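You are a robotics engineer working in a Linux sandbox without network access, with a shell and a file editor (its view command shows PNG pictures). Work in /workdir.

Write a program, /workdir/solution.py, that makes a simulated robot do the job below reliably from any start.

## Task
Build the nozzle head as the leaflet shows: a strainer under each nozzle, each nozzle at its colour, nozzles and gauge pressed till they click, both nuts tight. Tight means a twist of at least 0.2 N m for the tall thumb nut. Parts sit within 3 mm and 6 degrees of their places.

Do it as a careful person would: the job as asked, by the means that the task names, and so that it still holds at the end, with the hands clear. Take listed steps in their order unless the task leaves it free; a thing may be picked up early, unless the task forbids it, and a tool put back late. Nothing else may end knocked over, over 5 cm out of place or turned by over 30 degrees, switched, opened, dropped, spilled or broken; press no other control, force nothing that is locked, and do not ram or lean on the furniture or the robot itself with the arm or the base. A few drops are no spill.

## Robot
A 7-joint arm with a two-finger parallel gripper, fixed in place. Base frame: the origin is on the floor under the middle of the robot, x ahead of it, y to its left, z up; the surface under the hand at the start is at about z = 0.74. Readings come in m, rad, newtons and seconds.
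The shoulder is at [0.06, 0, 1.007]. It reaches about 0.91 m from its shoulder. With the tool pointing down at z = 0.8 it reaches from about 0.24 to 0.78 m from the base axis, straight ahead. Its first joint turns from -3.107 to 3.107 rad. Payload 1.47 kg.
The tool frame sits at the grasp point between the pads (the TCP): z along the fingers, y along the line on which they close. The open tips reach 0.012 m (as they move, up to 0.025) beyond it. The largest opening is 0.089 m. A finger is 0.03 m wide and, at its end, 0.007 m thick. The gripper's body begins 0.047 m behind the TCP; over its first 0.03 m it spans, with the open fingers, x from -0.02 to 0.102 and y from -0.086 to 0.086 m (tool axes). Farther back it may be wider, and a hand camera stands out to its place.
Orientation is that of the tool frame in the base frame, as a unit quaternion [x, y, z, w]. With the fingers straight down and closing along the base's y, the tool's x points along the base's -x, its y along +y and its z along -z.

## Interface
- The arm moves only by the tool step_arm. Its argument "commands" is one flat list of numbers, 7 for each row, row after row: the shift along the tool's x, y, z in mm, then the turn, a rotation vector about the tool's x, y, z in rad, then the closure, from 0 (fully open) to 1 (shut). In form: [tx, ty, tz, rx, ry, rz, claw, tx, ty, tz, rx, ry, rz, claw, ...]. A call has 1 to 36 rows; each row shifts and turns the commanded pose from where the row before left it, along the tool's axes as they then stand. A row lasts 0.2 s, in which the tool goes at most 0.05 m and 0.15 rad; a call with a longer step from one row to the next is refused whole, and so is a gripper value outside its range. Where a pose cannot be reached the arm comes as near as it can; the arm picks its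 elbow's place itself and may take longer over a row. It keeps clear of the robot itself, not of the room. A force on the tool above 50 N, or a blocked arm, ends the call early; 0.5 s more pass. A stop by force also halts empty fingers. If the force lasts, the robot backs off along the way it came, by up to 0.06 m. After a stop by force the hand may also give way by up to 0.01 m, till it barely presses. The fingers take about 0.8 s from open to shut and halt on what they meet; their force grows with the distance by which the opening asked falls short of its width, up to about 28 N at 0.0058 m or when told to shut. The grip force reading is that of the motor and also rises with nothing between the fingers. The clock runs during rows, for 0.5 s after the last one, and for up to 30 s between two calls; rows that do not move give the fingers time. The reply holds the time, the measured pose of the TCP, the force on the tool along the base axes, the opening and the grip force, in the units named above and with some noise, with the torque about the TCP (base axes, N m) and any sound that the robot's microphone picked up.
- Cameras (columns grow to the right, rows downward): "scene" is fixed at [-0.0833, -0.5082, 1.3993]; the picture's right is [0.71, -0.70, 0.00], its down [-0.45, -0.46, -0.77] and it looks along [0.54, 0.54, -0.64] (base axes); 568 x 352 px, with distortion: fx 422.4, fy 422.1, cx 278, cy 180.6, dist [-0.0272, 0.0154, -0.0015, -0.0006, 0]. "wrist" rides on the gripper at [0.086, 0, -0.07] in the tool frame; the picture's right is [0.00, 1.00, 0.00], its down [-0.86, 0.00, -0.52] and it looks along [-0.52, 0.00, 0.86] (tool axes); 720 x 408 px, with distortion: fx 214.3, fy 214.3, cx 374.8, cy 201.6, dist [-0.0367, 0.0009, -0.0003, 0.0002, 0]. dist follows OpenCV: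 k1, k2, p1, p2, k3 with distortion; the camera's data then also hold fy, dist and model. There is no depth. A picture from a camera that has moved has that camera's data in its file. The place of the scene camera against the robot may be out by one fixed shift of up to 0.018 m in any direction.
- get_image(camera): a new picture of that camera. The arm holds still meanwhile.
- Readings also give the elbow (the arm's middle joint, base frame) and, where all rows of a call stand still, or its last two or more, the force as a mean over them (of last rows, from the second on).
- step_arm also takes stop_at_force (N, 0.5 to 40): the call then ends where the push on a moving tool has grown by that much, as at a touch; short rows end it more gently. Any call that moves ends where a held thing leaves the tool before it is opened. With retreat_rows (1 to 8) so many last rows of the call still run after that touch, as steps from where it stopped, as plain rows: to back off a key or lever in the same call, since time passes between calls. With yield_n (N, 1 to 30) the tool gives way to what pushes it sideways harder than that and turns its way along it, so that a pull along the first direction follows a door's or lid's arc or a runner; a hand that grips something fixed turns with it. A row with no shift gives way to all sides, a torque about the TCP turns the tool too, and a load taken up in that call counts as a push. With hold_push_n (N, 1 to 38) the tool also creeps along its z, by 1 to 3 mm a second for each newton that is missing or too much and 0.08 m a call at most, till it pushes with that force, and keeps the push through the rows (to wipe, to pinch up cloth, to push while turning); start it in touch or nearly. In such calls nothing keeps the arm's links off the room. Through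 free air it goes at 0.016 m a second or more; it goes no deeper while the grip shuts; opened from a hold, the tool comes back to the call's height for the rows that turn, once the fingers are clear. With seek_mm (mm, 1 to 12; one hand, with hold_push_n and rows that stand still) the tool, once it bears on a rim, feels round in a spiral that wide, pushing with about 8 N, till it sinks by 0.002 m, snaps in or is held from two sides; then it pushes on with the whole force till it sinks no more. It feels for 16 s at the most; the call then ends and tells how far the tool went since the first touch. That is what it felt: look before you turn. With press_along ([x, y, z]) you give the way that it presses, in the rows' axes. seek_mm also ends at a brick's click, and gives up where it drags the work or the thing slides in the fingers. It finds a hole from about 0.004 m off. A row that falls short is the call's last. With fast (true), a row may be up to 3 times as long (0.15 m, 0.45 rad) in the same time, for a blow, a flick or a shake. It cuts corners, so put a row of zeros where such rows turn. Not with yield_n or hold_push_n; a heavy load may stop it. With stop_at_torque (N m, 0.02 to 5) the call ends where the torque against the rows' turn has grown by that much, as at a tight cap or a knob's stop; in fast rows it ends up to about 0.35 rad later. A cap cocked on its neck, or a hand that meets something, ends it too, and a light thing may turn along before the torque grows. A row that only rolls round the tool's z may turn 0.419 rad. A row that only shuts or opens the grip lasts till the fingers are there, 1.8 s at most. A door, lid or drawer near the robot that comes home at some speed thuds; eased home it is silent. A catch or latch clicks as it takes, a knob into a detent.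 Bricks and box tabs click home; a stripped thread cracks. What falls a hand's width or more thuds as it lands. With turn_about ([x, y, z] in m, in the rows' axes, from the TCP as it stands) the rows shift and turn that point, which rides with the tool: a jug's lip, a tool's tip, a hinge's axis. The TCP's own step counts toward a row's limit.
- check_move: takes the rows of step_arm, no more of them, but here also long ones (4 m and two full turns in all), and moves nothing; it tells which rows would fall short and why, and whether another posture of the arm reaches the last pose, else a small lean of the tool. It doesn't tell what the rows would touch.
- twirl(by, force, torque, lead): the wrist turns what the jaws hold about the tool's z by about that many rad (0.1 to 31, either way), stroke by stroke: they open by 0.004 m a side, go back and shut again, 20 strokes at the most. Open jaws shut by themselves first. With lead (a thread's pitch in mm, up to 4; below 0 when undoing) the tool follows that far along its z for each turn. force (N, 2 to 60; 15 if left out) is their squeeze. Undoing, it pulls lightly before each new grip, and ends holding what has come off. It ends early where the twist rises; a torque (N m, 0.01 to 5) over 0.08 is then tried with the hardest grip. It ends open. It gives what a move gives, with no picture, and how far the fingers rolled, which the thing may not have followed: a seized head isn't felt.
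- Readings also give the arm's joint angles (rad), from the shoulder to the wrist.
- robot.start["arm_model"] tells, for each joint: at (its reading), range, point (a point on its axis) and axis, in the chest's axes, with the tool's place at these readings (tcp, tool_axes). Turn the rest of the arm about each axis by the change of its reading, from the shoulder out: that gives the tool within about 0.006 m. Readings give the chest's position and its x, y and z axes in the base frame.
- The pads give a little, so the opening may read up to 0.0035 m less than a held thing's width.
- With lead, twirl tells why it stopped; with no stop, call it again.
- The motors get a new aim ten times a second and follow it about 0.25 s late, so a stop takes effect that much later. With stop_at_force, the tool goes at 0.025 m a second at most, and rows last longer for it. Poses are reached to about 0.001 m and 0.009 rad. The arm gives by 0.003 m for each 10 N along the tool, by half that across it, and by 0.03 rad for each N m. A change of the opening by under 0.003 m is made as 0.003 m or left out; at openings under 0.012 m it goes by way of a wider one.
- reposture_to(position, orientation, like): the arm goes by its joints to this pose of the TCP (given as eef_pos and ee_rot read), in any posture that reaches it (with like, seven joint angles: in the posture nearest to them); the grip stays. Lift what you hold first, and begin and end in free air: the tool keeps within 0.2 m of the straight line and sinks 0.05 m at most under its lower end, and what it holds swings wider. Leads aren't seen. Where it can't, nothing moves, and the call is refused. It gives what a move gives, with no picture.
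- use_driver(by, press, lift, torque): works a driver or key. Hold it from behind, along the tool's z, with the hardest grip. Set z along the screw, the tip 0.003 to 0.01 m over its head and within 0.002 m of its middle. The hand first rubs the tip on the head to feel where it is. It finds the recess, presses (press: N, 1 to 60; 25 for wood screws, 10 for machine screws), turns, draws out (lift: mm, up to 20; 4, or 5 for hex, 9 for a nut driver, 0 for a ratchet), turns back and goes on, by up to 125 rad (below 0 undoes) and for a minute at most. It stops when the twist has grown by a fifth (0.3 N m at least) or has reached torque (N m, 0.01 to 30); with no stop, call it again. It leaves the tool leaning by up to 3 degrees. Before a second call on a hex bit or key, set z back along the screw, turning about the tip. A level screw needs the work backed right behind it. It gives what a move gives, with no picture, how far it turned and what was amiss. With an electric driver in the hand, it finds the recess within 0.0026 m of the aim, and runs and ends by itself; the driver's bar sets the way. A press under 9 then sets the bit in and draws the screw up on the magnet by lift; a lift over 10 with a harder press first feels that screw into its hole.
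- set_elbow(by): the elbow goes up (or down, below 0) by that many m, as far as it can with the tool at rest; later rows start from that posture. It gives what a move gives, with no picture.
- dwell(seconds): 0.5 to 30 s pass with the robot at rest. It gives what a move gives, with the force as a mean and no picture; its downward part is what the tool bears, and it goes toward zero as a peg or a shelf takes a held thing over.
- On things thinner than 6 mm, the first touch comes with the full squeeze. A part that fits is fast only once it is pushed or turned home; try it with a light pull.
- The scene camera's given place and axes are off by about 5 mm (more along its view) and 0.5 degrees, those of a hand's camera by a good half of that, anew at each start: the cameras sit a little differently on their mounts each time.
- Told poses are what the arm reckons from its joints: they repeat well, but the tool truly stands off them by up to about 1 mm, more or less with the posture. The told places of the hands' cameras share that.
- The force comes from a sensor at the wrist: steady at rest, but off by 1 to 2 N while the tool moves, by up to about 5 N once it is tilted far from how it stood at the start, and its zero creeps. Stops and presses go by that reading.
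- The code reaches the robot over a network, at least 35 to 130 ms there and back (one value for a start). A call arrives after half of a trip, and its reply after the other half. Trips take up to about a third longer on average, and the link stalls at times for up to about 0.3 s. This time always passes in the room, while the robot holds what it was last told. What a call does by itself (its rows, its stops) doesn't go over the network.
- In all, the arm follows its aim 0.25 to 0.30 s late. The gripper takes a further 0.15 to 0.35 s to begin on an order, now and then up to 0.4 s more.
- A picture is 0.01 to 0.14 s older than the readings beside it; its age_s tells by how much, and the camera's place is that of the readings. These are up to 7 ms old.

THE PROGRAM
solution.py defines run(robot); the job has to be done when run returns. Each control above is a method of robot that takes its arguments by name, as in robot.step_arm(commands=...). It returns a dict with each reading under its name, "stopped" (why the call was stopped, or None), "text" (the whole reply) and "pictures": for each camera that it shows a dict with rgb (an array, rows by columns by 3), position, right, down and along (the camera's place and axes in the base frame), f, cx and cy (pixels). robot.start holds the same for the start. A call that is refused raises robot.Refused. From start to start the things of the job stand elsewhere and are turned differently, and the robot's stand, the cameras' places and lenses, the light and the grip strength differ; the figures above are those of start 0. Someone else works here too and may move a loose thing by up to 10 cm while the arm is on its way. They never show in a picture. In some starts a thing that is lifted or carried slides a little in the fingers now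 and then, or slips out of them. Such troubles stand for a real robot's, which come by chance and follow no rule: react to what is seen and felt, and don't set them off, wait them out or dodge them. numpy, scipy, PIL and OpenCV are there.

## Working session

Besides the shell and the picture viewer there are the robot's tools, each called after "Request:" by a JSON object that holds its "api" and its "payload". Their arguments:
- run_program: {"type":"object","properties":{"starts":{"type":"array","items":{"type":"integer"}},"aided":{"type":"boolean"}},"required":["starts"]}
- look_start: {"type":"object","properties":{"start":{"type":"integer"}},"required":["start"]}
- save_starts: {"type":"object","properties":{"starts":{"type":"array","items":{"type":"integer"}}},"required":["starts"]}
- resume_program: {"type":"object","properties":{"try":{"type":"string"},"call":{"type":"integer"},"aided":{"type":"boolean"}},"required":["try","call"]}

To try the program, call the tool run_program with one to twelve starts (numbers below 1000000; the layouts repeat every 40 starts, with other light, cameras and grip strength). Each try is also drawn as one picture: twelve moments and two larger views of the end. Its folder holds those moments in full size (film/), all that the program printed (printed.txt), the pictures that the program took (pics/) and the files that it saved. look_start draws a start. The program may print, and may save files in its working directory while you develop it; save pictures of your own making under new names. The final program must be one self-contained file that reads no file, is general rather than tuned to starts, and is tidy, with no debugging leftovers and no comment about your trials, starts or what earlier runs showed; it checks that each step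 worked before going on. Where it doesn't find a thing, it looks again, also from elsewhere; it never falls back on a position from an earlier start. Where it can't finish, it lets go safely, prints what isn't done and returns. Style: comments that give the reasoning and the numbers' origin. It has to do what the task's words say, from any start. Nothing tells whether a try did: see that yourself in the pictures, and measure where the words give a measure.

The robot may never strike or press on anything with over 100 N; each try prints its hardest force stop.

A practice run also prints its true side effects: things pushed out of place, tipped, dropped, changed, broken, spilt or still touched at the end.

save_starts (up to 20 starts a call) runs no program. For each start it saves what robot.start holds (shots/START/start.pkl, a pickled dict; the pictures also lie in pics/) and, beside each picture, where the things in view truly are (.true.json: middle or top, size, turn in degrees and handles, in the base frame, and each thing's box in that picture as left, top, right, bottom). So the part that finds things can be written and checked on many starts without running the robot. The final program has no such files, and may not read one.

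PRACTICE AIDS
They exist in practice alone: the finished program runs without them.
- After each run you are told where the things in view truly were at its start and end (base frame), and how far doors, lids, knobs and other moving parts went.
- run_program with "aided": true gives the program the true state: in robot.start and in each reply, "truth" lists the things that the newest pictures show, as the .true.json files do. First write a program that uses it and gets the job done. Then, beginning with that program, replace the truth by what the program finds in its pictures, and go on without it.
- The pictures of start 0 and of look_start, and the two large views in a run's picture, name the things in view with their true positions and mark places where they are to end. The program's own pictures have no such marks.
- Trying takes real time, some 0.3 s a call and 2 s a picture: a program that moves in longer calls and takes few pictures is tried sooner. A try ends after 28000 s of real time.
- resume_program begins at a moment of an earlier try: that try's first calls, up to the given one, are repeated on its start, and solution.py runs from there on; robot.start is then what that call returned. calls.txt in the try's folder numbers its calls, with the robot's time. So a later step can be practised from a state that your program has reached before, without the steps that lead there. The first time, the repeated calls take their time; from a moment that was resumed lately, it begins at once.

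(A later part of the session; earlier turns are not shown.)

```bash
cd /workdir && cat src/c_vision.py
```

```text
# ----------------------------------------------------------------------------------------------
# Seeing
# ----------------------------------------------------------------------------------------------

# Typical RGB against the table's; only the direction of the change across an edge is used.
SWATCHES = np.array([(1, 1, 1), (0.25, 0.28, 0.38), (0.95, 1.05, 1.35), (1.3, 1.4, 1.7), (1.1, 0.3, 0.3),
                     (0.25, 0.7, 0.45), (0.2, 0.5, 1.2), (1.2, 0.95, 0.35), (0.15, 0.1, 0.03), (1, 1, 1)])


def tone_of(rgb):
    """For each pixel: log(R/G), log(B/G) and its log brightness."""
    logs = np.log(rgb.astype(np.float32) + 4)  # the 4 keeps grain in the blacks from looking coloured
    return np.stack([logs[..., 0] - logs[..., 1], logs[..., 2] - logs[..., 1], logs.mean(-1)], -1)


def ramp(values, zero, one):
    return np.clip((values - zero) / (one - zero), 0, 1)


def colours_of(red, blue, light):
    """How much each pixel is of each colour, from 0 to 1. The three parts of the tone come less
    the table's, which takes out the camera's cast and exposure. The ramps span the gaps between
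    the tones that the parts show, lit and shaded. Brass pales where it is brightly lit."""
    lit = ramp(light, -2.4, -1.9)
    white = ramp(light + 2 * blue, 0.05, 0.35) * ramp(blue, -0.02, 0.05) * ramp(np.abs(red), 0.3, 0.2)
    return {TABLE: (ramp(np.abs(red - 0.01), 0.10, 0.05) * ramp(np.abs(blue + 0.04), 0.14, 0.09)
                    * ramp(np.abs(light + 0.2), 0.7, 0.45)),
            DARK: ramp(light, -0.25, -0.85),
            WHITE: white,
            RED: ramp(red, 0.4, 0.7) * ramp(blue, -1.4, -1.0) * lit,
            GREEN: ramp(red, -0.25, -0.45) * ramp(blue, 0.25, 0.1) * lit,
            BLUE: ramp(blue, 0.33, 0.5) * ramp(red, -0.1, -0.25) * lit,
            YELLOW: (ramp(0.5 * light - blue, 0.17, 0.33) * ramp(blue, -0.04, -0.12)
                     * ramp(np.abs(red - 0.15), 0.35, 0.25))}


def sample(image, pixels):
    """The image at any array of pixel positions; 0 outside it."""
    flat = np.clip(pixels, -9, 9999).astype(np.float32).reshape(-1, pixels.shape[-2], 2)
    values = cv2.remap(image, flat, None, cv2.INTER_LINEAR)
    return values.reshape(pixels.shape[:-1] + image.shape[2:]).astype(np.float32)


class Camera:
    """What all pictures of the hand camera share: its true seat on the mount, and the table's hue."""

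    def __init__(self):
        self.mount, self.table_hue, self.table_light = np.eye(4), None, None

    def learn_table(self, views):
        """The table is the yellowest of the large areas: start among the pixels with least blue
        and move to the nearest peak of hues."""
        tones = np.concatenate([tone_of(view.rgb[::4, ::4])[view.clear[::4, ::4] > 0] for view in views])
        hues = tones[tones[:, 2] > 4.3, :2]
        self.table_hue = np.median(hues[hues[:, 1] < np.percentile(hues[:, 1], 25)], 0)
        for _ in range(10):
            self.table_hue = hues[length(hues - self.table_hue) < 0.05].mean(0)
        self.table_light = np.median(tones[length(tones[:, :2] - self.table_hue) < 0.04, 2])


class View:
    """One picture, undistorted and split into colours. `blind` holds spheres that block the view."""

    def __init__(self, camera, picture, blind):
        self.camera = camera
        self.lens = np.array([[picture["f"], 0, picture["cx"]], [0, picture["fy"], picture["cy"]], [0, 0, 1.0]])
        self.told = shift(from_base(picture["position"]))
        self.told[:3, :3] = np.array([picture["right"], picture["down"], picture["along"]]).T
        height, width = picture["rgb"].shape[:2]
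        maps = cv2.initUndistortRectifyMap(self.lens, np.array(picture["dist"]), None, self.lens,
                                           (width, height), cv2.CV_32FC1)
        self.rgb = cv2.remap(picture["rgb"], *maps, cv2.INTER_CUBIC)

        self.clear = np.zeros((height, width), np.uint8)
        self.clear[2:int(0.85 * height), 2:-2] = 255  # the gripper's body fills the last rows
        for *centre, radius in blind:
            self.hide(centre + (radius + 2.5) * BALL)

    @cached_property
    def colours(self):
        """The share of each colour in each pixel. The exposure is read off the table."""
        camera, tone = self.camera, tone_of(self.rgb)
        tone[..., :2] -= camera.table_hue
        on_table = (length(tone[..., :2]) < 0.04) & (np.abs(tone[..., 2] - camera.table_light) < 0.5)
        tone[..., 2] -= np.median(tone[on_table, 2]) if on_table.mean() > 0.05 else camera.table_light
        return {colour: (255 * share).astype(np.uint8) for colour, share in colours_of(*cv2.split(tone)).items()}

    @property
    def pose(self):
        return self.told @ self.camera.mount

    def project(self, points, mount=None):
        local = carry(inverse(self.pose if mount is None else self.told @ mount), points) @ self.lens.T
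        return local[..., :2] / np.maximum(local[..., 2:], 1e-3)

    def hide(self, points):
        """Rules out the pixels that a convex body with these points covers."""
        ahead = points[carry(inverse(self.pose), points)[:, 2] > 12]
        if len(ahead) > 2:
            cv2.fillConvexPoly(self.clear, cv2.convexHull(self.project(ahead).astype(np.int32)), 0)

    def sees(self, points):
        return sample(self.clear, self.project(points)) / 255

    def edges(self, shape, pose, reach):
        """Looks for the shape's visible colour edges within `reach` pixels of where they should be.
        Gives the shape's points, the picture's normals and pixels for them, and weights."""
        eye = place(inverse(pose) @ self.pose)
        points, tangents = shape.edges(eye, 1.5)
        across = np.cross(points - eye, tangents)
        across *= 0.5 / length(across)[:, None]
        before, after = (shape.cast(eye, points + side * across - eye)[0] for side in (-1, 1))
        colour = np.append(shape.colour, TABLE)
        keep = (colour[before] != colour[after]) & (colour[before] != ANY) & (colour[after] != ANY)
        keep &= shape.cast(eye, points - eye)[1] > 1 - 1.0 / length(points - eye)
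        keep &= self.sees(carry(pose, points)) > 0.99
        if keep.sum() < 2:
            return np.zeros((0, 3)), np.zeros((0, 2)), np.zeros((0, 2)), np.zeros(0)
        points, tangents, across = points[keep], tangents[keep], across[keep]
        change = SWATCHES[colour[after[keep]]] - SWATCHES[colour[before[keep]]]

        pixels = self.project(carry(pose, points))
        along = self.project(carry(pose, points + 0.1 * tangents)) - pixels
        along /= length(along)[:, None] + 1e-9
        normals = along[:, ::-1] * [1, -1]
        normals *= np.sign(((self.project(carry(pose, points + across)) - pixels) * normals).sum(1))[:, None]
        steps = np.arange(-reach - 1, reach + 1.01, 0.5)
        line = pixels[:, None] + steps[:, None] * normals[:, None]
        profile = sum(sample(self.rgb, line + k * along[:, None]) for k in (-1, 0, 1)) / 3
        slope = ((profile[:, 2:] - profile[:, :-2]) * (change / length(change)[:, None])[:, None]).sum(2)
        left, middle, right, steps = slope[:, :-2], slope[:, 1:-1], slope[:, 2:], steps[2:-2]
        peaks = np.where((middle >= left) & (middle > right), middle, 0)
        best = np.arange(len(points)), (peaks * np.exp(-0.5 * (steps / reach) ** 2)).argmax(1)
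        bend = np.minimum(left[best] - 2 * middle[best] + right[best], -1e-6)
        offsets = steps[best[1]] + np.clip(0.25 * (left[best] - right[best]) / bend, -0.5, 0.5)
        # Grain alone gives slopes of a few grey levels a pixel; a clean edge gives 30 and more.
        return points, normals, pixels + offsets[:, None] * normals, np.clip((peaks[best] - 6) / 24, 0, 1)


BALL = np.array([d / length(np.array(d)) for d in itertools.product((-1, 0, 1), repeat=3) if any(d)])


def refine(shape, pose, views, calibrate=False, reaches=(4, 3, 2, 1.5, 1.5)):
    """Slides and turns a thing on the table until its edges lie on those in the pictures (robust
    Gauss-Newton). With calibrate, the camera's seat is fitted too. Gives a score and the pose.
    The score is the share of the edges that were found within a pixel, taken in the direction in
    which it is least: a long thing that is slid along itself still matches most of its edges."""
    camera, pivot = views[0].camera, carry(pose, shape.middle[None])[0]
    spread = np.array([5, 5, 0.05] + ([4, 4, 4, 0.01, 0.01, 0.01] if calibrate else []))
    first_mount, values = camera.mount, np.zeros(len(spread))

    def unpack(values):
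        seat = np.eye(4)
        if calibrate:
            seat[:3, 3], seat[:3, :3] = values[3:6], Rotation.from_rotvec(values[6:]).as_matrix()
        return nudge(pivot, *values[:3]) @ pose, first_mount @ seat

    def misses(values):
        moved, mount = unpack(values)
        return np.concatenate([((view.project(carry(moved, points), mount) - pixels) * normals).sum(1)
                               for view, (points, normals, pixels, _) in zip(views, marks)])

    for reach in reaches:
        marks = [view.edges(shape, unpack(values)[0], reach) for view in views]
        strength, miss = np.concatenate([mark[3] for mark in marks]), misses(values)
        rates = np.array([(misses(values + 0.01 * unit) - miss) / 0.01 for unit in np.diag(spread)]).T
        step = np.zeros(len(spread))
        for softness in reach * np.array([2, 1, 0.5, 0.3, 0.3, 0.3, 0.3]):
            weights = strength / (1 + ((miss + rates @ step) / softness) ** 2) ** 2
            step = np.linalg.solve((rates.T * weights) @ rates + np.eye(len(spread)),
                                   -(rates.T * weights) @ miss - values / spread)
        values = values + step * spread
        camera.mount = unpack(values)[1]
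    found = (strength > 0.2) & (np.abs(misses(values)) < 1)
    moves = rates[:, :3]
    # The 250 stands for about ten more edges that were not found, so that a few prove nothing.
    shares = np.linalg.eigvals(np.linalg.solve(moves.T @ moves + 250 * np.eye(3), (moves.T * found) @ moves))
    return shares.real.min(), unpack(values)[0]


def template(shape, eye):
    """How a round part stands out, seen from the eye: points in its frame and, for each colour,
    weights that are positive on its solids of that colour and negative just around them."""
    sight = shape.middle - eye
    across = np.cross(sight, Z + 1e-4 * X)
    axes = np.array([across, np.cross(across, sight)])
    axes /= length(axes)[:, None]
    half = np.abs((shape.frame - shape.middle) @ axes.T).max(0) + 3
    spacing = np.sqrt(half.prod() * 4 / 1100)
    u, v = (np.arange(-h, h, spacing) for h in half)
    points = shape.middle + np.stack(grid(u, v), 1) @ axes
    solid = shape.cast(eye, points - eye)[0].reshape(len(u), len(v))
    colour = np.append(shape.colour, TABLE)[solid]
    weights, total = {}, 0.0
    for index in np.unique(solid[(solid >= 0) & (colour != ANY)]):
        inside = solid == index
        near = cv2.dilate(inside.astype(np.uint8), np.ones((5, 5), np.uint8)) > 0
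        around = near & (colour != shape.colour[index]) & (colour != ANY)
        # By the root of the area, so that a tip or a hole still has a say beside a large body.
        say = np.sqrt(inside.sum())
        contrast = say * (inside / inside.sum() - around / max(around.sum(), 1))
        weights[shape.colour[index]] = weights.get(shape.colour[index], 0) + contrast.ravel()
        total += say
    return points, {colour: w / total for colour, w in weights.items()}


def likeness(shape, pose, views, moves=np.eye(4)[None]):
    """How well the pictures show the part in its pose, after each of some small moves; 1 at best.
    Of three or more views the worst is left out, as something may stand in its way."""
    scores = []
    for view in views:
        points, weights = template(shape, place(inverse(pose) @ view.pose))
        pixels = view.project(carry(moves @ pose, points))
        scores.append(sum(sample(view.colours[colour], pixels) @ w for colour, w in weights.items()) / 255)
    return np.sort(scores, 0)[len(views) > 2:].mean(0)


def align(part, pose, views, steps):
    """Climbs to the best likeness by sliding the part, and turning it if it lies."""
    shape, score = part.look(pose), 0.0
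    for step in steps:
        spread = step * np.array([-1, 0, 1])
        moves = nudge(carry(pose, shape.middle[None])[0],
                      *grid(spread, spread, [0] if is_upright(pose) else spread / shape.radius))
        scores = likeness(shape, pose, views, moves)
        score, pose = scores.max(), moves[scores.argmax()] @ pose
    return score, pose


def best_views(views, points, count):
    """The nearest views that show these points well."""
    shares = np.array([view.sees(points).mean() for view in views])
    costs = np.array([length(place(view.pose) - points.mean(0)) for view in views]) / (shares + 1e-3) ** 3
    return [views[k] for k in np.argsort(costs)[:count] if shares[k] > 0.1 and costs[k] < 4 * costs.min()]


def recognise(thing, guess, views):
    """The best account of the pictures near a guess, over all the ways in which the thing can
    rest: a score and a pose. The guess is a level frame on the table under the thing's middle."""
    shape, views = thing.shape, best_views(views, carry(guess @ thing.rests[0], thing.shape.frame), 3)
    if not views:
        return 0.0, guess @ thing.rests[0]
    if not thing.is_round:
        finals = [refine(shape, guess @ rest, views, reaches=(8, 6, 4, 3, 2, 1.5)) for rest in thing.rests]
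        return max(finals, key=lambda final: final[0])
    tries = [align(thing, guess @ turn(Z, yaw) @ rest, views, (4, 2)) for rest in thing.rests
             for yaw in ([0.0] if is_upright(rest) else deg(np.arange(0, 360, 30)))]
    tries.sort(key=lambda attempt: -attempt[0])
    finals = [align(thing, pose, views, (2, 2, 1, 1, 0.5, 0.5, 0.25)) for _, pose in tries[:4]]
    return max(finals, key=lambda final: final[0])


def follow(thing, pose, view):
    """The score and pose of a thing that should show within a few mm of that pose."""
    if thing.is_round:
        return align(thing, pose, [view], (2, 1, 1, 0.5, 0.5, 0.25))
    return refine(thing.shape, pose, [view])


def read_labels(bar, views):
    """The colours of the labels on the bar's flank, port by port, or None if they are in doubt."""
    votes = np.zeros((len(PORTS), len(NOZZLE_COLOURS)))
    for view, side in itertools.product(views, (-1, 1)):
        eye = place(inverse(bar.pose) @ view.pose)
        for port, x in enumerate(PORTS):
            if side * eye[1] - LABEL_Y > 0.15 * length(eye - x * X):
                patch = np.stack(grid(x + np.arange(-10, 11, 2), [side * LABEL_Y], LABEL_Z + np.arange(-3, 4)), 1)
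                points = carry(bar.pose, patch)
                votes[port] += [(sample(view.colours[colour], view.project(points)) * view.sees(points)).mean() / 255
                                for colour in NOZZLE_COLOURS.values()]
    orders = sorted(itertools.permutations(range(len(PORTS))), key=lambda order: -np.trace(votes[:, order]))
    best, next_best = (np.trace(votes[:, order]) for order in orders[:2])
    return [list(NOZZLE_COLOURS)[k] for k in orders[0]] if best - next_best > 0.3 + 0.1 * best else None


class Chart:
    """Pictures laid over each other on level planes. What truly lies in a plane falls on the same
    cell in all of them; the rest is smeared."""
    CELL = 2.5
    LOW, HIGH = np.array([-300.0, -750.0]), np.array([950.0, 950.0])
    SIZE = tuple(((HIGH - LOW) / CELL).astype(int))

    def __init__(self, views):
        self.views, self.layers = views, {}

    @classmethod
    def spots(cls, rows, columns):
        return np.stack([cls.LOW[0] + cls.CELL * columns, cls.LOW[1] + cls.CELL * rows, 0.0 * rows], -1)

    @classmethod
    def cells(cls, points):
        return (points[..., :2] - cls.LOW) / cls.CELL

    @classmethod
    def warp(cls, view, image, z):
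        plane = np.array([[cls.CELL, 0, cls.LOW[0]], [0, cls.CELL, cls.LOW[1]], [0, 0, z], [0, 0, 1]])
        to_pixel = view.lens @ inverse(view.pose)[:3] @ plane
        warped = cv2.warpPerspective(image, to_pixel, cls.SIZE, flags=cv2.INTER_LINEAR | cv2.WARP_INVERSE_MAP)
        return warped.astype(np.float32) / 255

    @classmethod
    def nearness(cls, view):
        """How much a view has to say about each cell: most under the camera, nothing behind it."""
        x, y = (cls.LOW[k] + cls.CELL * np.arange(cls.SIZE[k], dtype=np.float32) - view.pose[k, 3] for k in (0, 1))
        x, y, height = x[None].astype(np.float32), y[:, None].astype(np.float32), float(view.pose[2, 3])
        a, b, c = view.pose[:3, 2].tolist()
        return (a * x + b * y > c * height) * (200 ** 2 / (x * x + y * y + height ** 2)) ** 2

    def layer(self, colour, z):
        if (colour, z) not in self.layers:
            total, weight = 0.0, 1e-4
            for view in self.views:
                say = self.warp(view, view.clear, z) * self.nearness(view)
                total, weight = total + say * self.warp(view, view.colours[colour], z), weight + say
            self.layers[colour, z] = total / weight
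        return self.layers[colour, z]

    def peaks(self, marks, allowed, count, apart, yaws):
        """The best of the allowed places for a thing with these marks, as level frames."""
        best, best_yaw = np.full(self.SIZE[::-1], -9, np.float32), np.zeros(self.SIZE[::-1])
        pad = int(max(length(points).max() for *_, points in marks) / self.CELL) + 2
        padded = [np.pad(cv2.blur(self.layer(colour, z), (3, 3)), pad) * (weight / len(points))
                  for colour, weight, z, points in marks]
        for yaw in yaws:
            score = np.zeros_like(best)
            for layer, (*_, points) in zip(padded, marks):
                for i, j in pad + np.round(points @ turn(Z, yaw)[:2, :2].T / self.CELL).astype(int):
                    score += layer[j:j + self.SIZE[1], i:i + self.SIZE[0]]
            best_yaw[score > best] = yaw
            best = np.maximum(best, score)
        best[~allowed], found = -9, []
        while len(found) < count and best.max() > 0.1:
            row, column = np.unravel_index(best.argmax(), best.shape)
            found.append(shift(self.spots(row, column)) @ turn(Z, best_yaw[row, column]))
            cv2.circle(best, (int(column), int(row)), int(apart / self.CELL), -9, -1)
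        return found
```

```bash
cd /workdir && cat src/d_arm.py src/e_world.py
```

```text
# ----------------------------------------------------------------------------------------------
# The arm
# ----------------------------------------------------------------------------------------------

FULL_GAP = 88.8
CAMERA = np.array([86.0, 0.0, -70.0])


class Trouble(Exception):
    """A step did not work out; the caller looks again and tries anew, or gives up."""


class Missing(Exception):
    """The job cannot be finished."""


def tip_reach(gap):
    """How far the fingertips stand beyond the TCP; they swing on links (read off the hand camera)."""
    return np.interp(gap, [0, 13, 26, 44, 62, 88.8], [24.6, 25.2, 25.1, 23.7, 20.2, 12.3])


def hand_spheres(gap):
    """The hand as rows of x, y, z and radius in the tool frame: the data sheet's sizes, and the
    camera, its stalk and the box opposite as the scene camera shows them."""
    tip, pad = tip_reach(gap), gap / 2
    spheres = [(92, 0, -81, 21), (60, 0, -110, 12), (-45, 0, -112, 22), (-45, 0, -140, 22),
               (0, 0, -135, 42), (0, 0, -180, 45), (0, 0, -220, 48)]
    for side in (1, -1):
        spheres += [(x, side * (pad + y), tip, 0) for x in (-15, 15) for y in (0, 7)]
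        spheres += [(x, side * (pad + 3.5), tip - z, 3.5) for x in (-11.5, -4, 4, 11.5) for z in (3.5, 12)]
        spheres += [(x, side * (pad + 5.5), tip - z, 5.5) for x in (-9.5, 0, 9.5) for z in (23, 33)]
        spheres += [(x, side * (pad + 9), tip - 46, 9) for x in (-7, 7)]
        spheres += [(0, side * (pad + 17), tip - 63, 15), (0, side * (45 + pad / 2), -64, 18),
                    (0, side * 12, -68, 22), (0, side * 35, -68, 22), (0, side * 18, -100, 33)]
    return np.array(spheres, float)


def thing_spheres(shape, pose):
    """Spheres along a thing's longest side that roughly cover it."""
    size = shape.high - shape.low
    radius = np.sort(size)[1] / 2
    along = np.linspace(-1, 1, int(size.max() / radius) + 1) * (size.max() / 2 - 0.7 * radius)
    centres = shape.middle + np.outer(along, np.eye(3)[size.argmax()])
    return np.c_[carry(pose, centres), np.full(len(along), 1.1 * radius)]


class Kinematics:
    """The arm's model from robot.start, for stacks of postures."""

    def __init__(self, start):
        model, chest = start["arm_model"], np.array(start["chest axes"]).T
        base = np.array(start["chest position"])
        self.zero = np.array(model["at"])
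        self.limits = np.array(model["range"])
        self.points = from_base(np.array(model["point"]) @ chest.T + base)
        self.axes = np.array(model["axis"]) @ chest.T
        self.axes /= length(self.axes)[:, None]
        self.tool = shift(from_base(chest @ model["tcp"] + base))
        self.tool[:3, :3] = Rotation.from_matrix(chest @ np.array(model["tool_axes"]).T).as_matrix()

    def forward(self, joints):
        """The tool's poses, and a point on each joint's axis with that axis."""
        link, points, axes = np.tile(np.eye(4), (len(joints), 1, 1)), [], []
        for point, axis, angle in zip(self.points, self.axes, (joints - self.zero).T):
            points.append(link[:, :3, :3] @ point + place(link))
            axes.append(link[:, :3, :3] @ axis)
            link = link @ shift(point) @ turn(axis, angle) @ shift(-point)
        return link @ self.tool, np.stack(points, 1), np.stack(axes, 1)

    def solve(self, poses):
        """Postures with the elbow straight up (third joint at 0), and which of them are sound."""
        bearing = heading(place(poses))
        joints = np.tile([0.0, 0.3, 0.0, 1.9, 0.0, 1.0, 0.0], (len(poses), 1))
        joints[:, 0] = bearing
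        joints[:, 6] = wrap(bearing - heading(poses[:, :3, 1]) - np.pi / 2)
        lever = 300.0  # mm of miss that count as much as one radian
        for _ in range(25):
            tool, points, axes = self.forward(joints)
            twist = Rotation.from_matrix(poses[:, :3, :3] @ np.swapaxes(tool[:, :3, :3], 1, 2)).as_rotvec()
            miss = np.hstack([(place(poses) - place(tool)) / lever, twist])
            if length(miss).max() < 1e-4:
                break
            rates = np.concatenate([np.cross(axes, place(tool)[:, None] - points) / lever, axes], 2)
            rates[:, 2] = 0
            normal = np.swapaxes(rates, 1, 2) @ rates + 1e-3 * np.eye(6)
            step = (rates @ np.linalg.solve(normal, miss[..., None]))[..., 0]
            joints += step / np.maximum(1, np.abs(step).max(1, keepdims=True) / 0.4)
        joints[:, 6] = wrap(joints[:, 6])
        # Near a stop of the roll, a stretched elbow or a straight wrist, the arm swings its elbow
        # about on its own, so such postures are left out.
        low, high = self.limits.T + [[0.03], [-0.03]]
        low[[3, 4, 5, 6]], high[[4, 6]] = (0.55, -1.9, 0.25, -2.8), (1.9, 2.8)
        return joints, (length(miss) < 1e-3) & ((joints > low) & (joints < high)).all(1)


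class Arm:
    """The robot's controls in this file's units. Rows are relative to the commanded pose, which
    is therefore tracked as `aim`, beside the measured `pose`."""

    def __init__(self, robot):
        self.robot = robot
        self.kinematics = Kinematics(robot.start)
        self.closure, self.snapped = 0.0, False
        self.read(robot.start)
        self.aim = self.pose

    def read(self, reply):
        self.pose = shift(from_base(reply["eef_pos"]))
        self.pose[:3, :3] = Rotation.from_quat(reply["ee_rot"]).as_matrix()
        self.joints = np.array(reply["joint angles"])
        self.gap = 1000.0 * reply["finger_gap"]
        self.snapped |= bool(re.search(r"heard:.*(snap|click)", reply["text"]))
        return reply

    def call(self, control, **arguments):
        try:
            return self.read(getattr(self.robot, control)(**arguments))
        except self.robot.Refused as refusal:
            raise Trouble(f"the arm refused a move ({refusal})") from None

    def rows(self, moves, **options):
        commands = [float(value) for move in moves for value in (*move, self.closure)]
        reply = self.call("step_arm", commands=commands, **options)
        self.aim = shift(place(self.pose) - place(self.aim)) @ self.aim
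        return reply

    def slide(self, offset, yaw=0.0, touch=None, step=15.0):
        """A straight move, with a turn about the vertical. With touch (N) it ends on contact.
        Says whether it was cut short."""
        count = int(np.clip(np.ceil(max(length(offset) / step, abs(yaw) / 0.1)), 1, 36))
        shares = np.linspace(0, 1, count + 1)
        poses = shift(np.outer(shares, offset)) @ nudge(place(self.aim), 0, 0, yaw * shares) @ self.aim
        steps = inverse(poses[:-1]) @ poses[1:]
        moves = np.hstack([place(steps), Rotation.from_matrix(steps[:, :3, :3]).as_rotvec()])
        self.aim = poses[-1]
        return bool(self.rows(moves, **({"stop_at_force": touch} if touch else {}))["stopped"])

    def slide_to(self, pose, **options):
        """Goes by the measured pose, which takes out the arm's standing error."""
        yaw = wrap(heading(pose[:3, 1]) - heading(self.pose[:3, 1]))
        return self.slide(place(pose) - place(self.pose), yaw, **options)

    def push_down(self, force, seconds, **options):
        down = self.aim[:3, :3].T @ -Z
        return self.rows([np.zeros(6)] * int(5 * seconds), hold_push_n=force,
                         press_along=down.tolist(), **options)

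    def open_to(self, gap):
        closure = float(np.clip(1 - gap / FULL_GAP, 0, 1))
        if abs(closure - self.closure) > 0.01:
            self.closure = closure
            self.rows([np.zeros(6)])

    def twirl(self, **options):
        reply = self.call("twirl", **options)
        self.aim, self.closure = self.pose, float(np.clip(1 - self.gap / FULL_GAP, 0, 1))
        return reply

    def swing(self, joints, pose):
        """A move by the joints. Long ones are refused, so they go in hops."""
        hops = int(np.ceil((np.abs(joints - self.joints) / [1, 1, 1, 1, 1, 1, 1.7]).max() + 1e-6))
        postures = np.linspace(self.joints, joints, hops + 1)[1:]
        for posture, target in zip(postures, [*self.kinematics.forward(postures)[0][:-1], pose]):
            reply = self.call("reposture_to", position=((place(target) + ORIGIN) / 1000).tolist(),
                              orientation=Rotation.from_matrix(target[:3, :3]).as_quat().tolist(),
                              like=posture.tolist())
            self.aim = target
            if reply["stopped"] or length(place(self.pose) - place(target)) > 4:
                self.aim = self.pose
                raise Trouble("a move was cut short")


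# ----------------------------------------------------------------------------------------------
# What stands where, and how the arm can work among it
# ----------------------------------------------------------------------------------------------

HOVER = 50.0    # the hand comes straight down, and leaves straight up, by this much
SPINS = turn(Z, deg(np.arange(0, 360, 15)))
# Beyond these leans the camera, or the box opposite it, comes down to the table.
LEANS = deg(np.array([-58, -50, -42, -35, -28, -20, -10, 0, 10, 20, 26, 32]))


class World:
    CLUTTER = 20.0      # the two blocks and the plate's rest are 12 to 22 mm high
    ELBOW_ROOM = 490.0  # this near the shoulder there is open space above the table's height

    def __init__(self):
        self.column = Thing("robot", Shape(rod(ANY, 70, -200, 330)), pose=np.eye(4))
        self.bar = Thing("bar", BAR, [BAR_MARKS], [shift(-BAR.middle * X)], sure=0.3)
        self.leaflet = Thing("leaflet", LEAFLET, [LEAFLET_MARKS], [LEAFLET_LEAN], sure=0.35)
        self.strainers = [new_strainer() for _ in PORTS]
        self.nozzles = [new_nozzle(name) for name in NOZZLE_COLOURS]
        self.nuts = [new_nut() for _ in STUDS]
        self.plate, self.gauge = new_plate(), new_gauge()
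        self.parts = [*self.strainers, *self.nozzles, self.plate, *self.nuts, self.gauge]
        self.spots = Chart.spots(*np.indices(Chart.SIZE[::-1]))
        self.bare = self.table = np.ones(Chart.SIZE[::-1], bool)
        self.to_clutter = self.to_wall = np.full(Chart.SIZE[::-1], 999, np.float32)

    def things(self, *but):
        return [thing for thing in (self.column, self.bar, self.leaflet, *self.parts)
                if thing.pose is not None and thing not in but]

    def move(self, thing, pose):
        thing.pose = pose
        for part in self.parts:
            if part.seat is not None:
                part.pose = self.bar.pose @ part.seat

    def footprints(self, things, margin):
        """The cells that lie under the things or within the margin of them."""
        cells = np.zeros(self.table.shape, np.uint8)
        for thing in things:
            outline = cv2.convexHull(Chart.cells(carry(thing.pose, thing.shape.frame)).round().astype(np.int32))
            cv2.fillConvexPoly(cells, outline, 1)
        return self.depth(cells == 0) <= margin

    @staticmethod
    def depth(cells):
        """How far each cell lies inside a region."""
        return np.minimum(cv2.distanceTransform(cells.astype(np.uint8), cv2.DIST_L2, 5), 999) * Chart.CELL

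    @staticmethod
    def hull(cells):
        outline = cv2.convexHull(cv2.findNonZero(cells.astype(np.uint8)))
        return cv2.fillConvexPoly(np.zeros(cells.shape, np.uint8), outline, 1) > 0

    def map_table(self, chart):
        """The table is the hull of the large bare patches. A wall may rise from any edge of it
        but the one toward the robot."""
        self.bare = chart.layer(TABLE, 0) > 0.35
        _, patch, stats, _ = cv2.connectedComponentsWithStats((self.depth(self.bare) > 10).astype(np.uint8))
        large = (stats[patch, cv2.CC_STAT_AREA] * Chart.CELL ** 2 > 150 ** 2) & (patch > 0)
        if not large.any():
            raise Trouble("no table is in view")
        self.table = self.depth(~self.hull(large)) <= 10
        room = self.hull(self.table | (length(self.spots) < self.ELBOW_ROOM))
        self.to_wall = self.depth(room) - self.depth(~room)

    def map_clutter(self):
        """Whatever is neither bare table nor a part is kept clear of, too."""
        parts = [part for part in self.parts if part.pose is not None]
        self.to_clutter = self.depth(self.bare | self.footprints(parts, 12))

    def distance(self, points, *but):
        """How far each point is from the nearest known thing, up to 150 mm."""
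        flat = points.reshape(-1, 3)
        gaps = np.full(len(flat), 150.0)
        for thing in self.things(*but):
            local = carry(inverse(thing.pose), flat)
            near = np.maximum(thing.shape.low - local, local - thing.shape.high).max(1) < np.minimum(gaps, 100)
            if near.any():
                gaps[near] = np.minimum(gaps[near], thing.shape.distance(local[near]))
        return gaps.reshape(points.shape[:-1])

    def risk(self, centres, radii, room, *but):
        """The price of each row of spheres: it grows as they come nearer than `room` to a thing
        or to clutter, or pass beyond the table, and is endless where they would touch a thing."""
        gap = (self.distance(centres, *but) - radii).min(1)
        cells = Chart.cells(centres)
        clutter = np.hypot(sample(self.to_clutter, cells), np.maximum(centres[..., 2] - self.CLUTTER, 0))
        overhang = (radii - sample(self.to_wall, cells)) * (centres[..., 0] > 0)
        price = (3 * np.maximum(1 - gap / room, 0) + 3 * np.maximum(1 - (clutter - radii).min(1) / (room / 3), 0)
                 + np.maximum(overhang.max(1), 0) / 4)
        return np.where((gap > 0.5) & ((centres[..., 2] - radii).min(1) > 0.5), price, np.inf)

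    def sightings(self, thing, chart, count=1):
        """Where the chart's pictures may show so many things of a kind, as scores and poses, best
        first. Places that other things take up are left out."""
        allowed = (self.depth(self.table) > 10) & (length(self.spots) < 880) & ~self.footprints(self.things(thing), 3)
        yaws = [0.0] if thing.is_round else deg(np.arange(0, 360, 4))
        seeds = []
        for marks in thing.marks:
            for seed in chart.peaks(marks, allowed, 4 + 2 * count, min(thing.shape.radius, 30), yaws):
                if all(length(place(seed) - place(other)) > 6 for other in seeds):
                    seeds.append(seed)
        finds = []
        for score, pose in sorted((recognise(thing, seed, chart.views) for seed in seeds), key=lambda find: -find[0]):
            middle = carry(pose, thing.shape.middle[None])
            apart = all(length(middle - carry(other, thing.shape.middle[None])) > 18 for _, other in finds)
            if score > 0.5 * thing.sure and apart and self.distance(middle, thing)[0] > 4:
                finds.append((score, pose))
        return finds

    def free_spots(self, part, count):
        """Level frames on bare table where the arm works with ease, those near the part first."""
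        spots = self.spots[::8, ::8].reshape(-1, 3)
        spots = spots[(np.abs(length(spots) - 450) < 130) & self.table[::8, ::8].ravel()]
        room = np.minimum(sample(self.to_clutter, Chart.cells(spots[None]))[0], self.distance(spots + 10 * Z, part))
        cost = length(spots - place(part.pose)) / 100 + np.maximum(part.shape.radius + 65 - room, 0) / 10
        chosen = []
        for _ in range(count):
            chosen.append(spots[cost.argmin()])
            cost[length(spots - chosen[-1]) < 50] = np.inf
        return shift(np.array(chosen))


def best_grip(part, slant, rests):
    """Where the pads best take a part when they come at it with that slant and must stay off the
    ground in each of the given poses. Gives the tool's pose in the part's frame, and the length
    of the line that they hold."""
    tip = tip_reach(part.width)
    side, height = grid(np.arange(-16.0, 17, 2), np.arange(-9.5, part.shape.high[2] + 10))
    grips = shift(np.stack([side, 0 * side, height], 1)) @ hand_down(0, slant) @ shift(-tip * Z)

    def on_pad(points, inset):
        x, _, z = np.moveaxis(carry(inverse(grips), points), -1, 0)
        return (np.abs(x) <= 15 - inset) & (z <= tip - inset)

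    line = np.outer(np.arange(*part.shank, 0.5), Z)
    held = 0.5 * on_pad(line, 1.5).sum(1)
    for _, centre, (radius, _, half), is_round, _ in part.shape.solids:
        if is_round and radius > part.width / 2 + 1:  # a flange must stay out from between the pads
            chord = np.sqrt(radius ** 2 - part.width ** 2 / 4)
            flange = np.stack(grid(np.linspace(-chord, chord, 9), [0], centre[2] + np.array([-half, half])), 1)
            held[on_pad(flange, -0.9).any(1)] = 0
    corners = carry(grips, np.array([(-15, 0, tip), (15, 0, tip)]))
    spare = np.min([carry(rest, corners)[..., 2].min(1) for rest in rests], 0)
    held[spare < 1.4] = 0
    off_centre = np.abs(carry(inverse(grips), line.mean(0)[None])[:, 0, 0])
    best = np.argmax(np.minimum(held, 20) + 0.05 * spare - 0.1 * off_centre - 99 * (held == 0))
    return grips[best], held[best]


@dataclass
class Plan:
    grip: np.ndarray    # the tool in the part's frame
    pick: np.ndarray    # the tool where it takes the part
    goal: np.ndarray    # the part where it is let go


class Planner:
    """Chooses the arm's poses and ways by their price: risk first, then ease."""

    def __init__(self, arm, world):
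        self.arm, self.world, self.kinematics = arm, world, arm.kinematics
        self.load = np.zeros((0, 4))  # spheres around what the hand holds, in the tool frame

    def spheres(self, gap):
        return np.vstack([hand_spheres(gap), self.load])

    def body(self, joints, spheres):
        """The hand's and the forearm's spheres in each posture. The large ones are only roughly
        known, so they get 5 mm more."""
        tool, points, _ = self.kinematics.forward(joints)
        forearm = points[:, 3:4] + np.array([0.6, 0.8, 1.0])[:, None] * (points[:, 5:6] - points[:, 3:4])
        radii = np.r_[spheres[:, 3], 55, 55, 55]
        return np.concatenate([carry(tool, spheres[:, :3]), forearm], 1), radii + 5 * (radii > 14)

    def prices(self, poses, spheres, *but, rise=0.0, room=12.0):
        """The price of standing in each pose and, with rise, of going up from it; and the postures."""
        joints, sound = self.kinematics.solve(poses)
        if rise:
            above, also = self.kinematics.solve(shift(rise * Z) @ poses)
            sound &= also & (np.abs(above - joints).max(1) < 0.6)
        price = np.full(len(poses), np.inf)
        if sound.any():
            centres, radii = self.body(joints[sound], spheres)
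            price[sound] = np.max([self.world.risk(centres + up * Z, radii, room, *but)
                                   for up in np.linspace(0, rise, 3 if rise else 1)], 0)
        # A stretched elbow and a sharply turned wrist leave little room for corrections.
        return price + 2 * np.maximum(0.8 - joints[:, 3], 0) + 0.2 * np.abs(joints[:, 4]), joints

    def effort(self, joints):
        return 0.15 * np.abs(joints - self.arm.joints).max(-1)

    def route(self, target):
        """Postures and poses on the way to the target: straight there if that is clear, else
        over points raised above either end or drawn in toward the robot."""
        ends = np.array([self.arm.pose, target])
        tucked = [shift([*(min(1, 400 / length(place(end)[:2])) * place(end)[:2]), 230])
                  @ hand_down(heading(end[:3, 1]) - np.pi / 2) for end in ends]
        poses = np.concatenate([ends, shift(50 * Z) @ ends, shift(110 * Z) @ ends, tucked])
        joints, sound = self.kinematics.solve(poses)
        if not sound[1]:
            raise Trouble("a pose is out of reach")
        joints[0], sound[0] = self.arm.joints, True
        poses, joints, spheres = poses[sound], joints[sound], self.spheres(self.arm.gap)

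        def risks(postures):
            # A collision is given a finite price, so that the arm can always leave where it is.
            return np.minimum(self.world.risk(*self.body(postures, spheres), 25.0), 500)

        own, legs = risks(joints), np.zeros((len(joints),) * 2)
        for a, b in itertools.combinations(range(len(joints)), 2):
            span = np.abs(joints[a] - joints[b])
            worst = risks(np.linspace(joints[a], joints[b], 4 + int(40 * span[:6].max() + 6 * span[6]))).max()
            added = worst - own[[k for k in (a, b) if k < 2]].max(initial=0)
            legs[a, b] = 1 + span.max() + 3 * max(added, 0)
            if (a, b) == (0, 1) and added < 0.2:
                return [(joints[1], target)]
        price, before = shortest_path(legs, directed=False, indices=0, return_predecessors=True)
        if price[1] > 300:
            raise Trouble("no clear way leads there")
        stops = [1]
        while before[stops[0]] != 0:
            stops.insert(0, before[stops[0]])
        return [(joints[k], poses[k]) for k in stops]

    def outlook(self, thing, eyes):
        """A pose from which the camera sees the thing from near by, unhindered, and from another
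        side than the given eyes did."""
        target, away = thing.middle, 80 + 0.25 * thing.shape.radius
        azimuth, lean, back = grid(deg(np.arange(0, 360, 20)), deg(np.array([-45, -30, -15, 0, 15])), [0, 50])
        aside = 70 if len(self.load) else 0  # to see past what the hand holds
        poses = shift(target) @ hand_down(azimuth, lean) @ shift(-np.stack([15 + 0 * back, aside + 0 * back, away + back], 1))
        price, joints = self.prices(poses, self.spheres(self.arm.gap), room=30.0)
        sights = carry(poses, CAMERA[None])[:, 0] - target
        lines = target + np.linspace(0.15, 1, 12)[:, None] * sights[:, None]
        price += 3 * (self.world.distance(lines, thing, *self.world.parts * (thing is self.world.bar)).min(1) < 8)
        sights /= length(sights)[:, None]
        price += self.effort(joints) + back / 50 + 4 * np.abs(np.arccos(sights[:, 2]) - deg(33))
        for eye in eyes:
            apart = np.arccos(np.clip(sights @ (eye - target) / length(eye - target), -1, 1))
            price += 5 * np.maximum(deg(50) - apart, 0)
        if not np.isfinite(price.min()):
            raise Trouble(f"the {thing.name} cannot be looked at")
        return poses[price.argmin()]

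    @staticmethod
    def opening(part):
        return part.width + (16 if is_upright(part.pose) else 30)

    def picks(self, part, tilts, ground, slant_limit=np.pi):
        """The ways to take the part as it rests and then hold it at one of the tilts, with the
        ground so far above its lowest point: price, tilt, grip and pick, cheapest first."""
        tilt_now = 0.0 if part.pose[2, 2] > 0.999 else np.arccos(np.clip(part.pose[2, 2], -1, 1))
        if not part.is_round:
            starts = [(0.0, part.pose @ SPINS[::12], np.zeros(2))]
        elif is_upright(part.pose):
            starts = [(tilt_now, part.pose @ SPINS, np.zeros(len(SPINS)))]
        else:
            # The closing fingers turn a lying part square to them, so they may come askew.
            skews = deg(np.array([0, -12, 12, -24, 24, -36, 36]))
            lying = nudge(part.middle, 0, 0, skews) @ part.pose
            starts = [(tilt_now, lying, np.abs(skews)), (-tilt_now, lying @ turn(Z, np.pi), np.abs(skews))]
        ways = []
        for (before, poses, skews), lean, tilt in itertools.product(starts, LEANS, tilts):
            slant, lean_after = wrap(lean + before), wrap(lean + before - tilt)
            if abs(slant) <= slant_limit + 1e-3 and LEANS[0] - 0.01 < lean_after < LEANS[-1] + 0.01:
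                under = part.shape.lowest(part.pose) if part.pose[2, 2] > 0.999 and not part.is_round else 0.0
                grip, held = best_grip(part, slant, [resting(part.shape, before, under), resting(part.shape, tilt, -ground)])
                if held >= 4:
                    price = abs(lean) + abs(lean_after) + 12 / held + 6 * skews
                    ways.append((tilt, grip, poses @ grip, price))
        if not ways:
            return []
        prices, joints = self.prices(np.concatenate([way[2] for way in ways]), hand_spheres(self.opening(part)), part,
                                     rise=HOVER)
        prices = (prices + self.effort(joints)).reshape(len(ways), -1) + [way[3] for way in ways]
        offers = [(price.min(), tilt, grip, picks[price.argmin()])
                  for (tilt, grip, picks, _), price in zip(ways, prices) if np.isfinite(price.min())]
        return sorted(offers, key=lambda offer: offer[0])

    def seating(self, part, grip, seat, roll=None):
        """The price of the best way round to hold a part on its seat, and its pose then."""
        goals = self.world.bar.pose @ seat @ (SPINS if part.is_round else SPINS[::12])
        price, joints = self.prices(goals @ grip, hand_spheres(part.width + 10), part, rise=part.entry + HOVER)
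        price += self.effort(joints) / 2 if roll is None else np.abs(joints[:, 6] - roll)
        return price.min(), goals[price.argmin()]

    def parking(self, part, grip, tilt):
        """The price of the best free place to set a part down at that tilt, and its pose there."""
        spots = self.world.free_spots(part, 6)
        goals = (spots[:, None] @ SPINS[::2]).reshape(-1, 4, 4) @ resting(part.shape, tilt)
        price, joints = self.prices(goals @ grip, hand_spheres(part.width + 20), part, rise=HOVER, room=25.0)
        price += self.effort(joints) / 2 + np.repeat(0.15 * np.arange(len(spots)), len(SPINS[::2]))
        price += 4 * abs(tilt) if abs(tilt) < deg(40) else 7
        # A part that still lies is best stood up next if its top points away from the robot.
        price += np.maximum(-(goals[:, :3, 2] * place(goals)).sum(1) / length(place(goals)), 0)
        return price.min(), goals[price.argmin()]

    def pressing(self, part):
        """The pose in which the shut fingertips rest on the middle of a fitted part's top."""
        slants = LEANS[np.abs(LEANS) < deg(30)]
        tips = shift(part.shape.high[2] * Z) @ hand_down(0, slants)
        tips = tips @ shift(np.outer(15 * np.sign(slants), X) - tip_reach(0) * Z)  # their lower corner
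        poses = (part.pose @ SPINS[:, None] @ tips).reshape(-1, 4, 4)
        price, joints = self.prices(poses, hand_spheres(0), part, rise=HOVER)
        price += self.effort(joints) + np.tile(4 * np.abs(slants), len(SPINS))
        return poses[price.argmin()]

    def plan_fitting(self, part, seat):
        """The cheapest way to carry a part straight to its seat, and its price."""
        best = np.inf, None
        for price, _, grip, pick in self.picks(part, [0.0], part.floor - 1.5, part.slant):
            more, goal = self.seating(part, grip, seat) if price < best[0] else (np.inf, None)
            if price + more < best[0]:
                best = price + more, Plan(grip, pick, goal)
        return best

    def plan_staging(self, part):
        """The cheapest way to stand a part up within easy reach or, failing that, to lay it there."""
        best = np.inf, None
        for price, tilt, grip, pick in self.picks(part, part.parking_tilts, 0.0):
            more, goal = self.parking(part, grip, tilt) if price < best[0] else (np.inf, None)
            if price + more < best[0]:
                best = price + more, Plan(grip, pick, goal)
        return best
```

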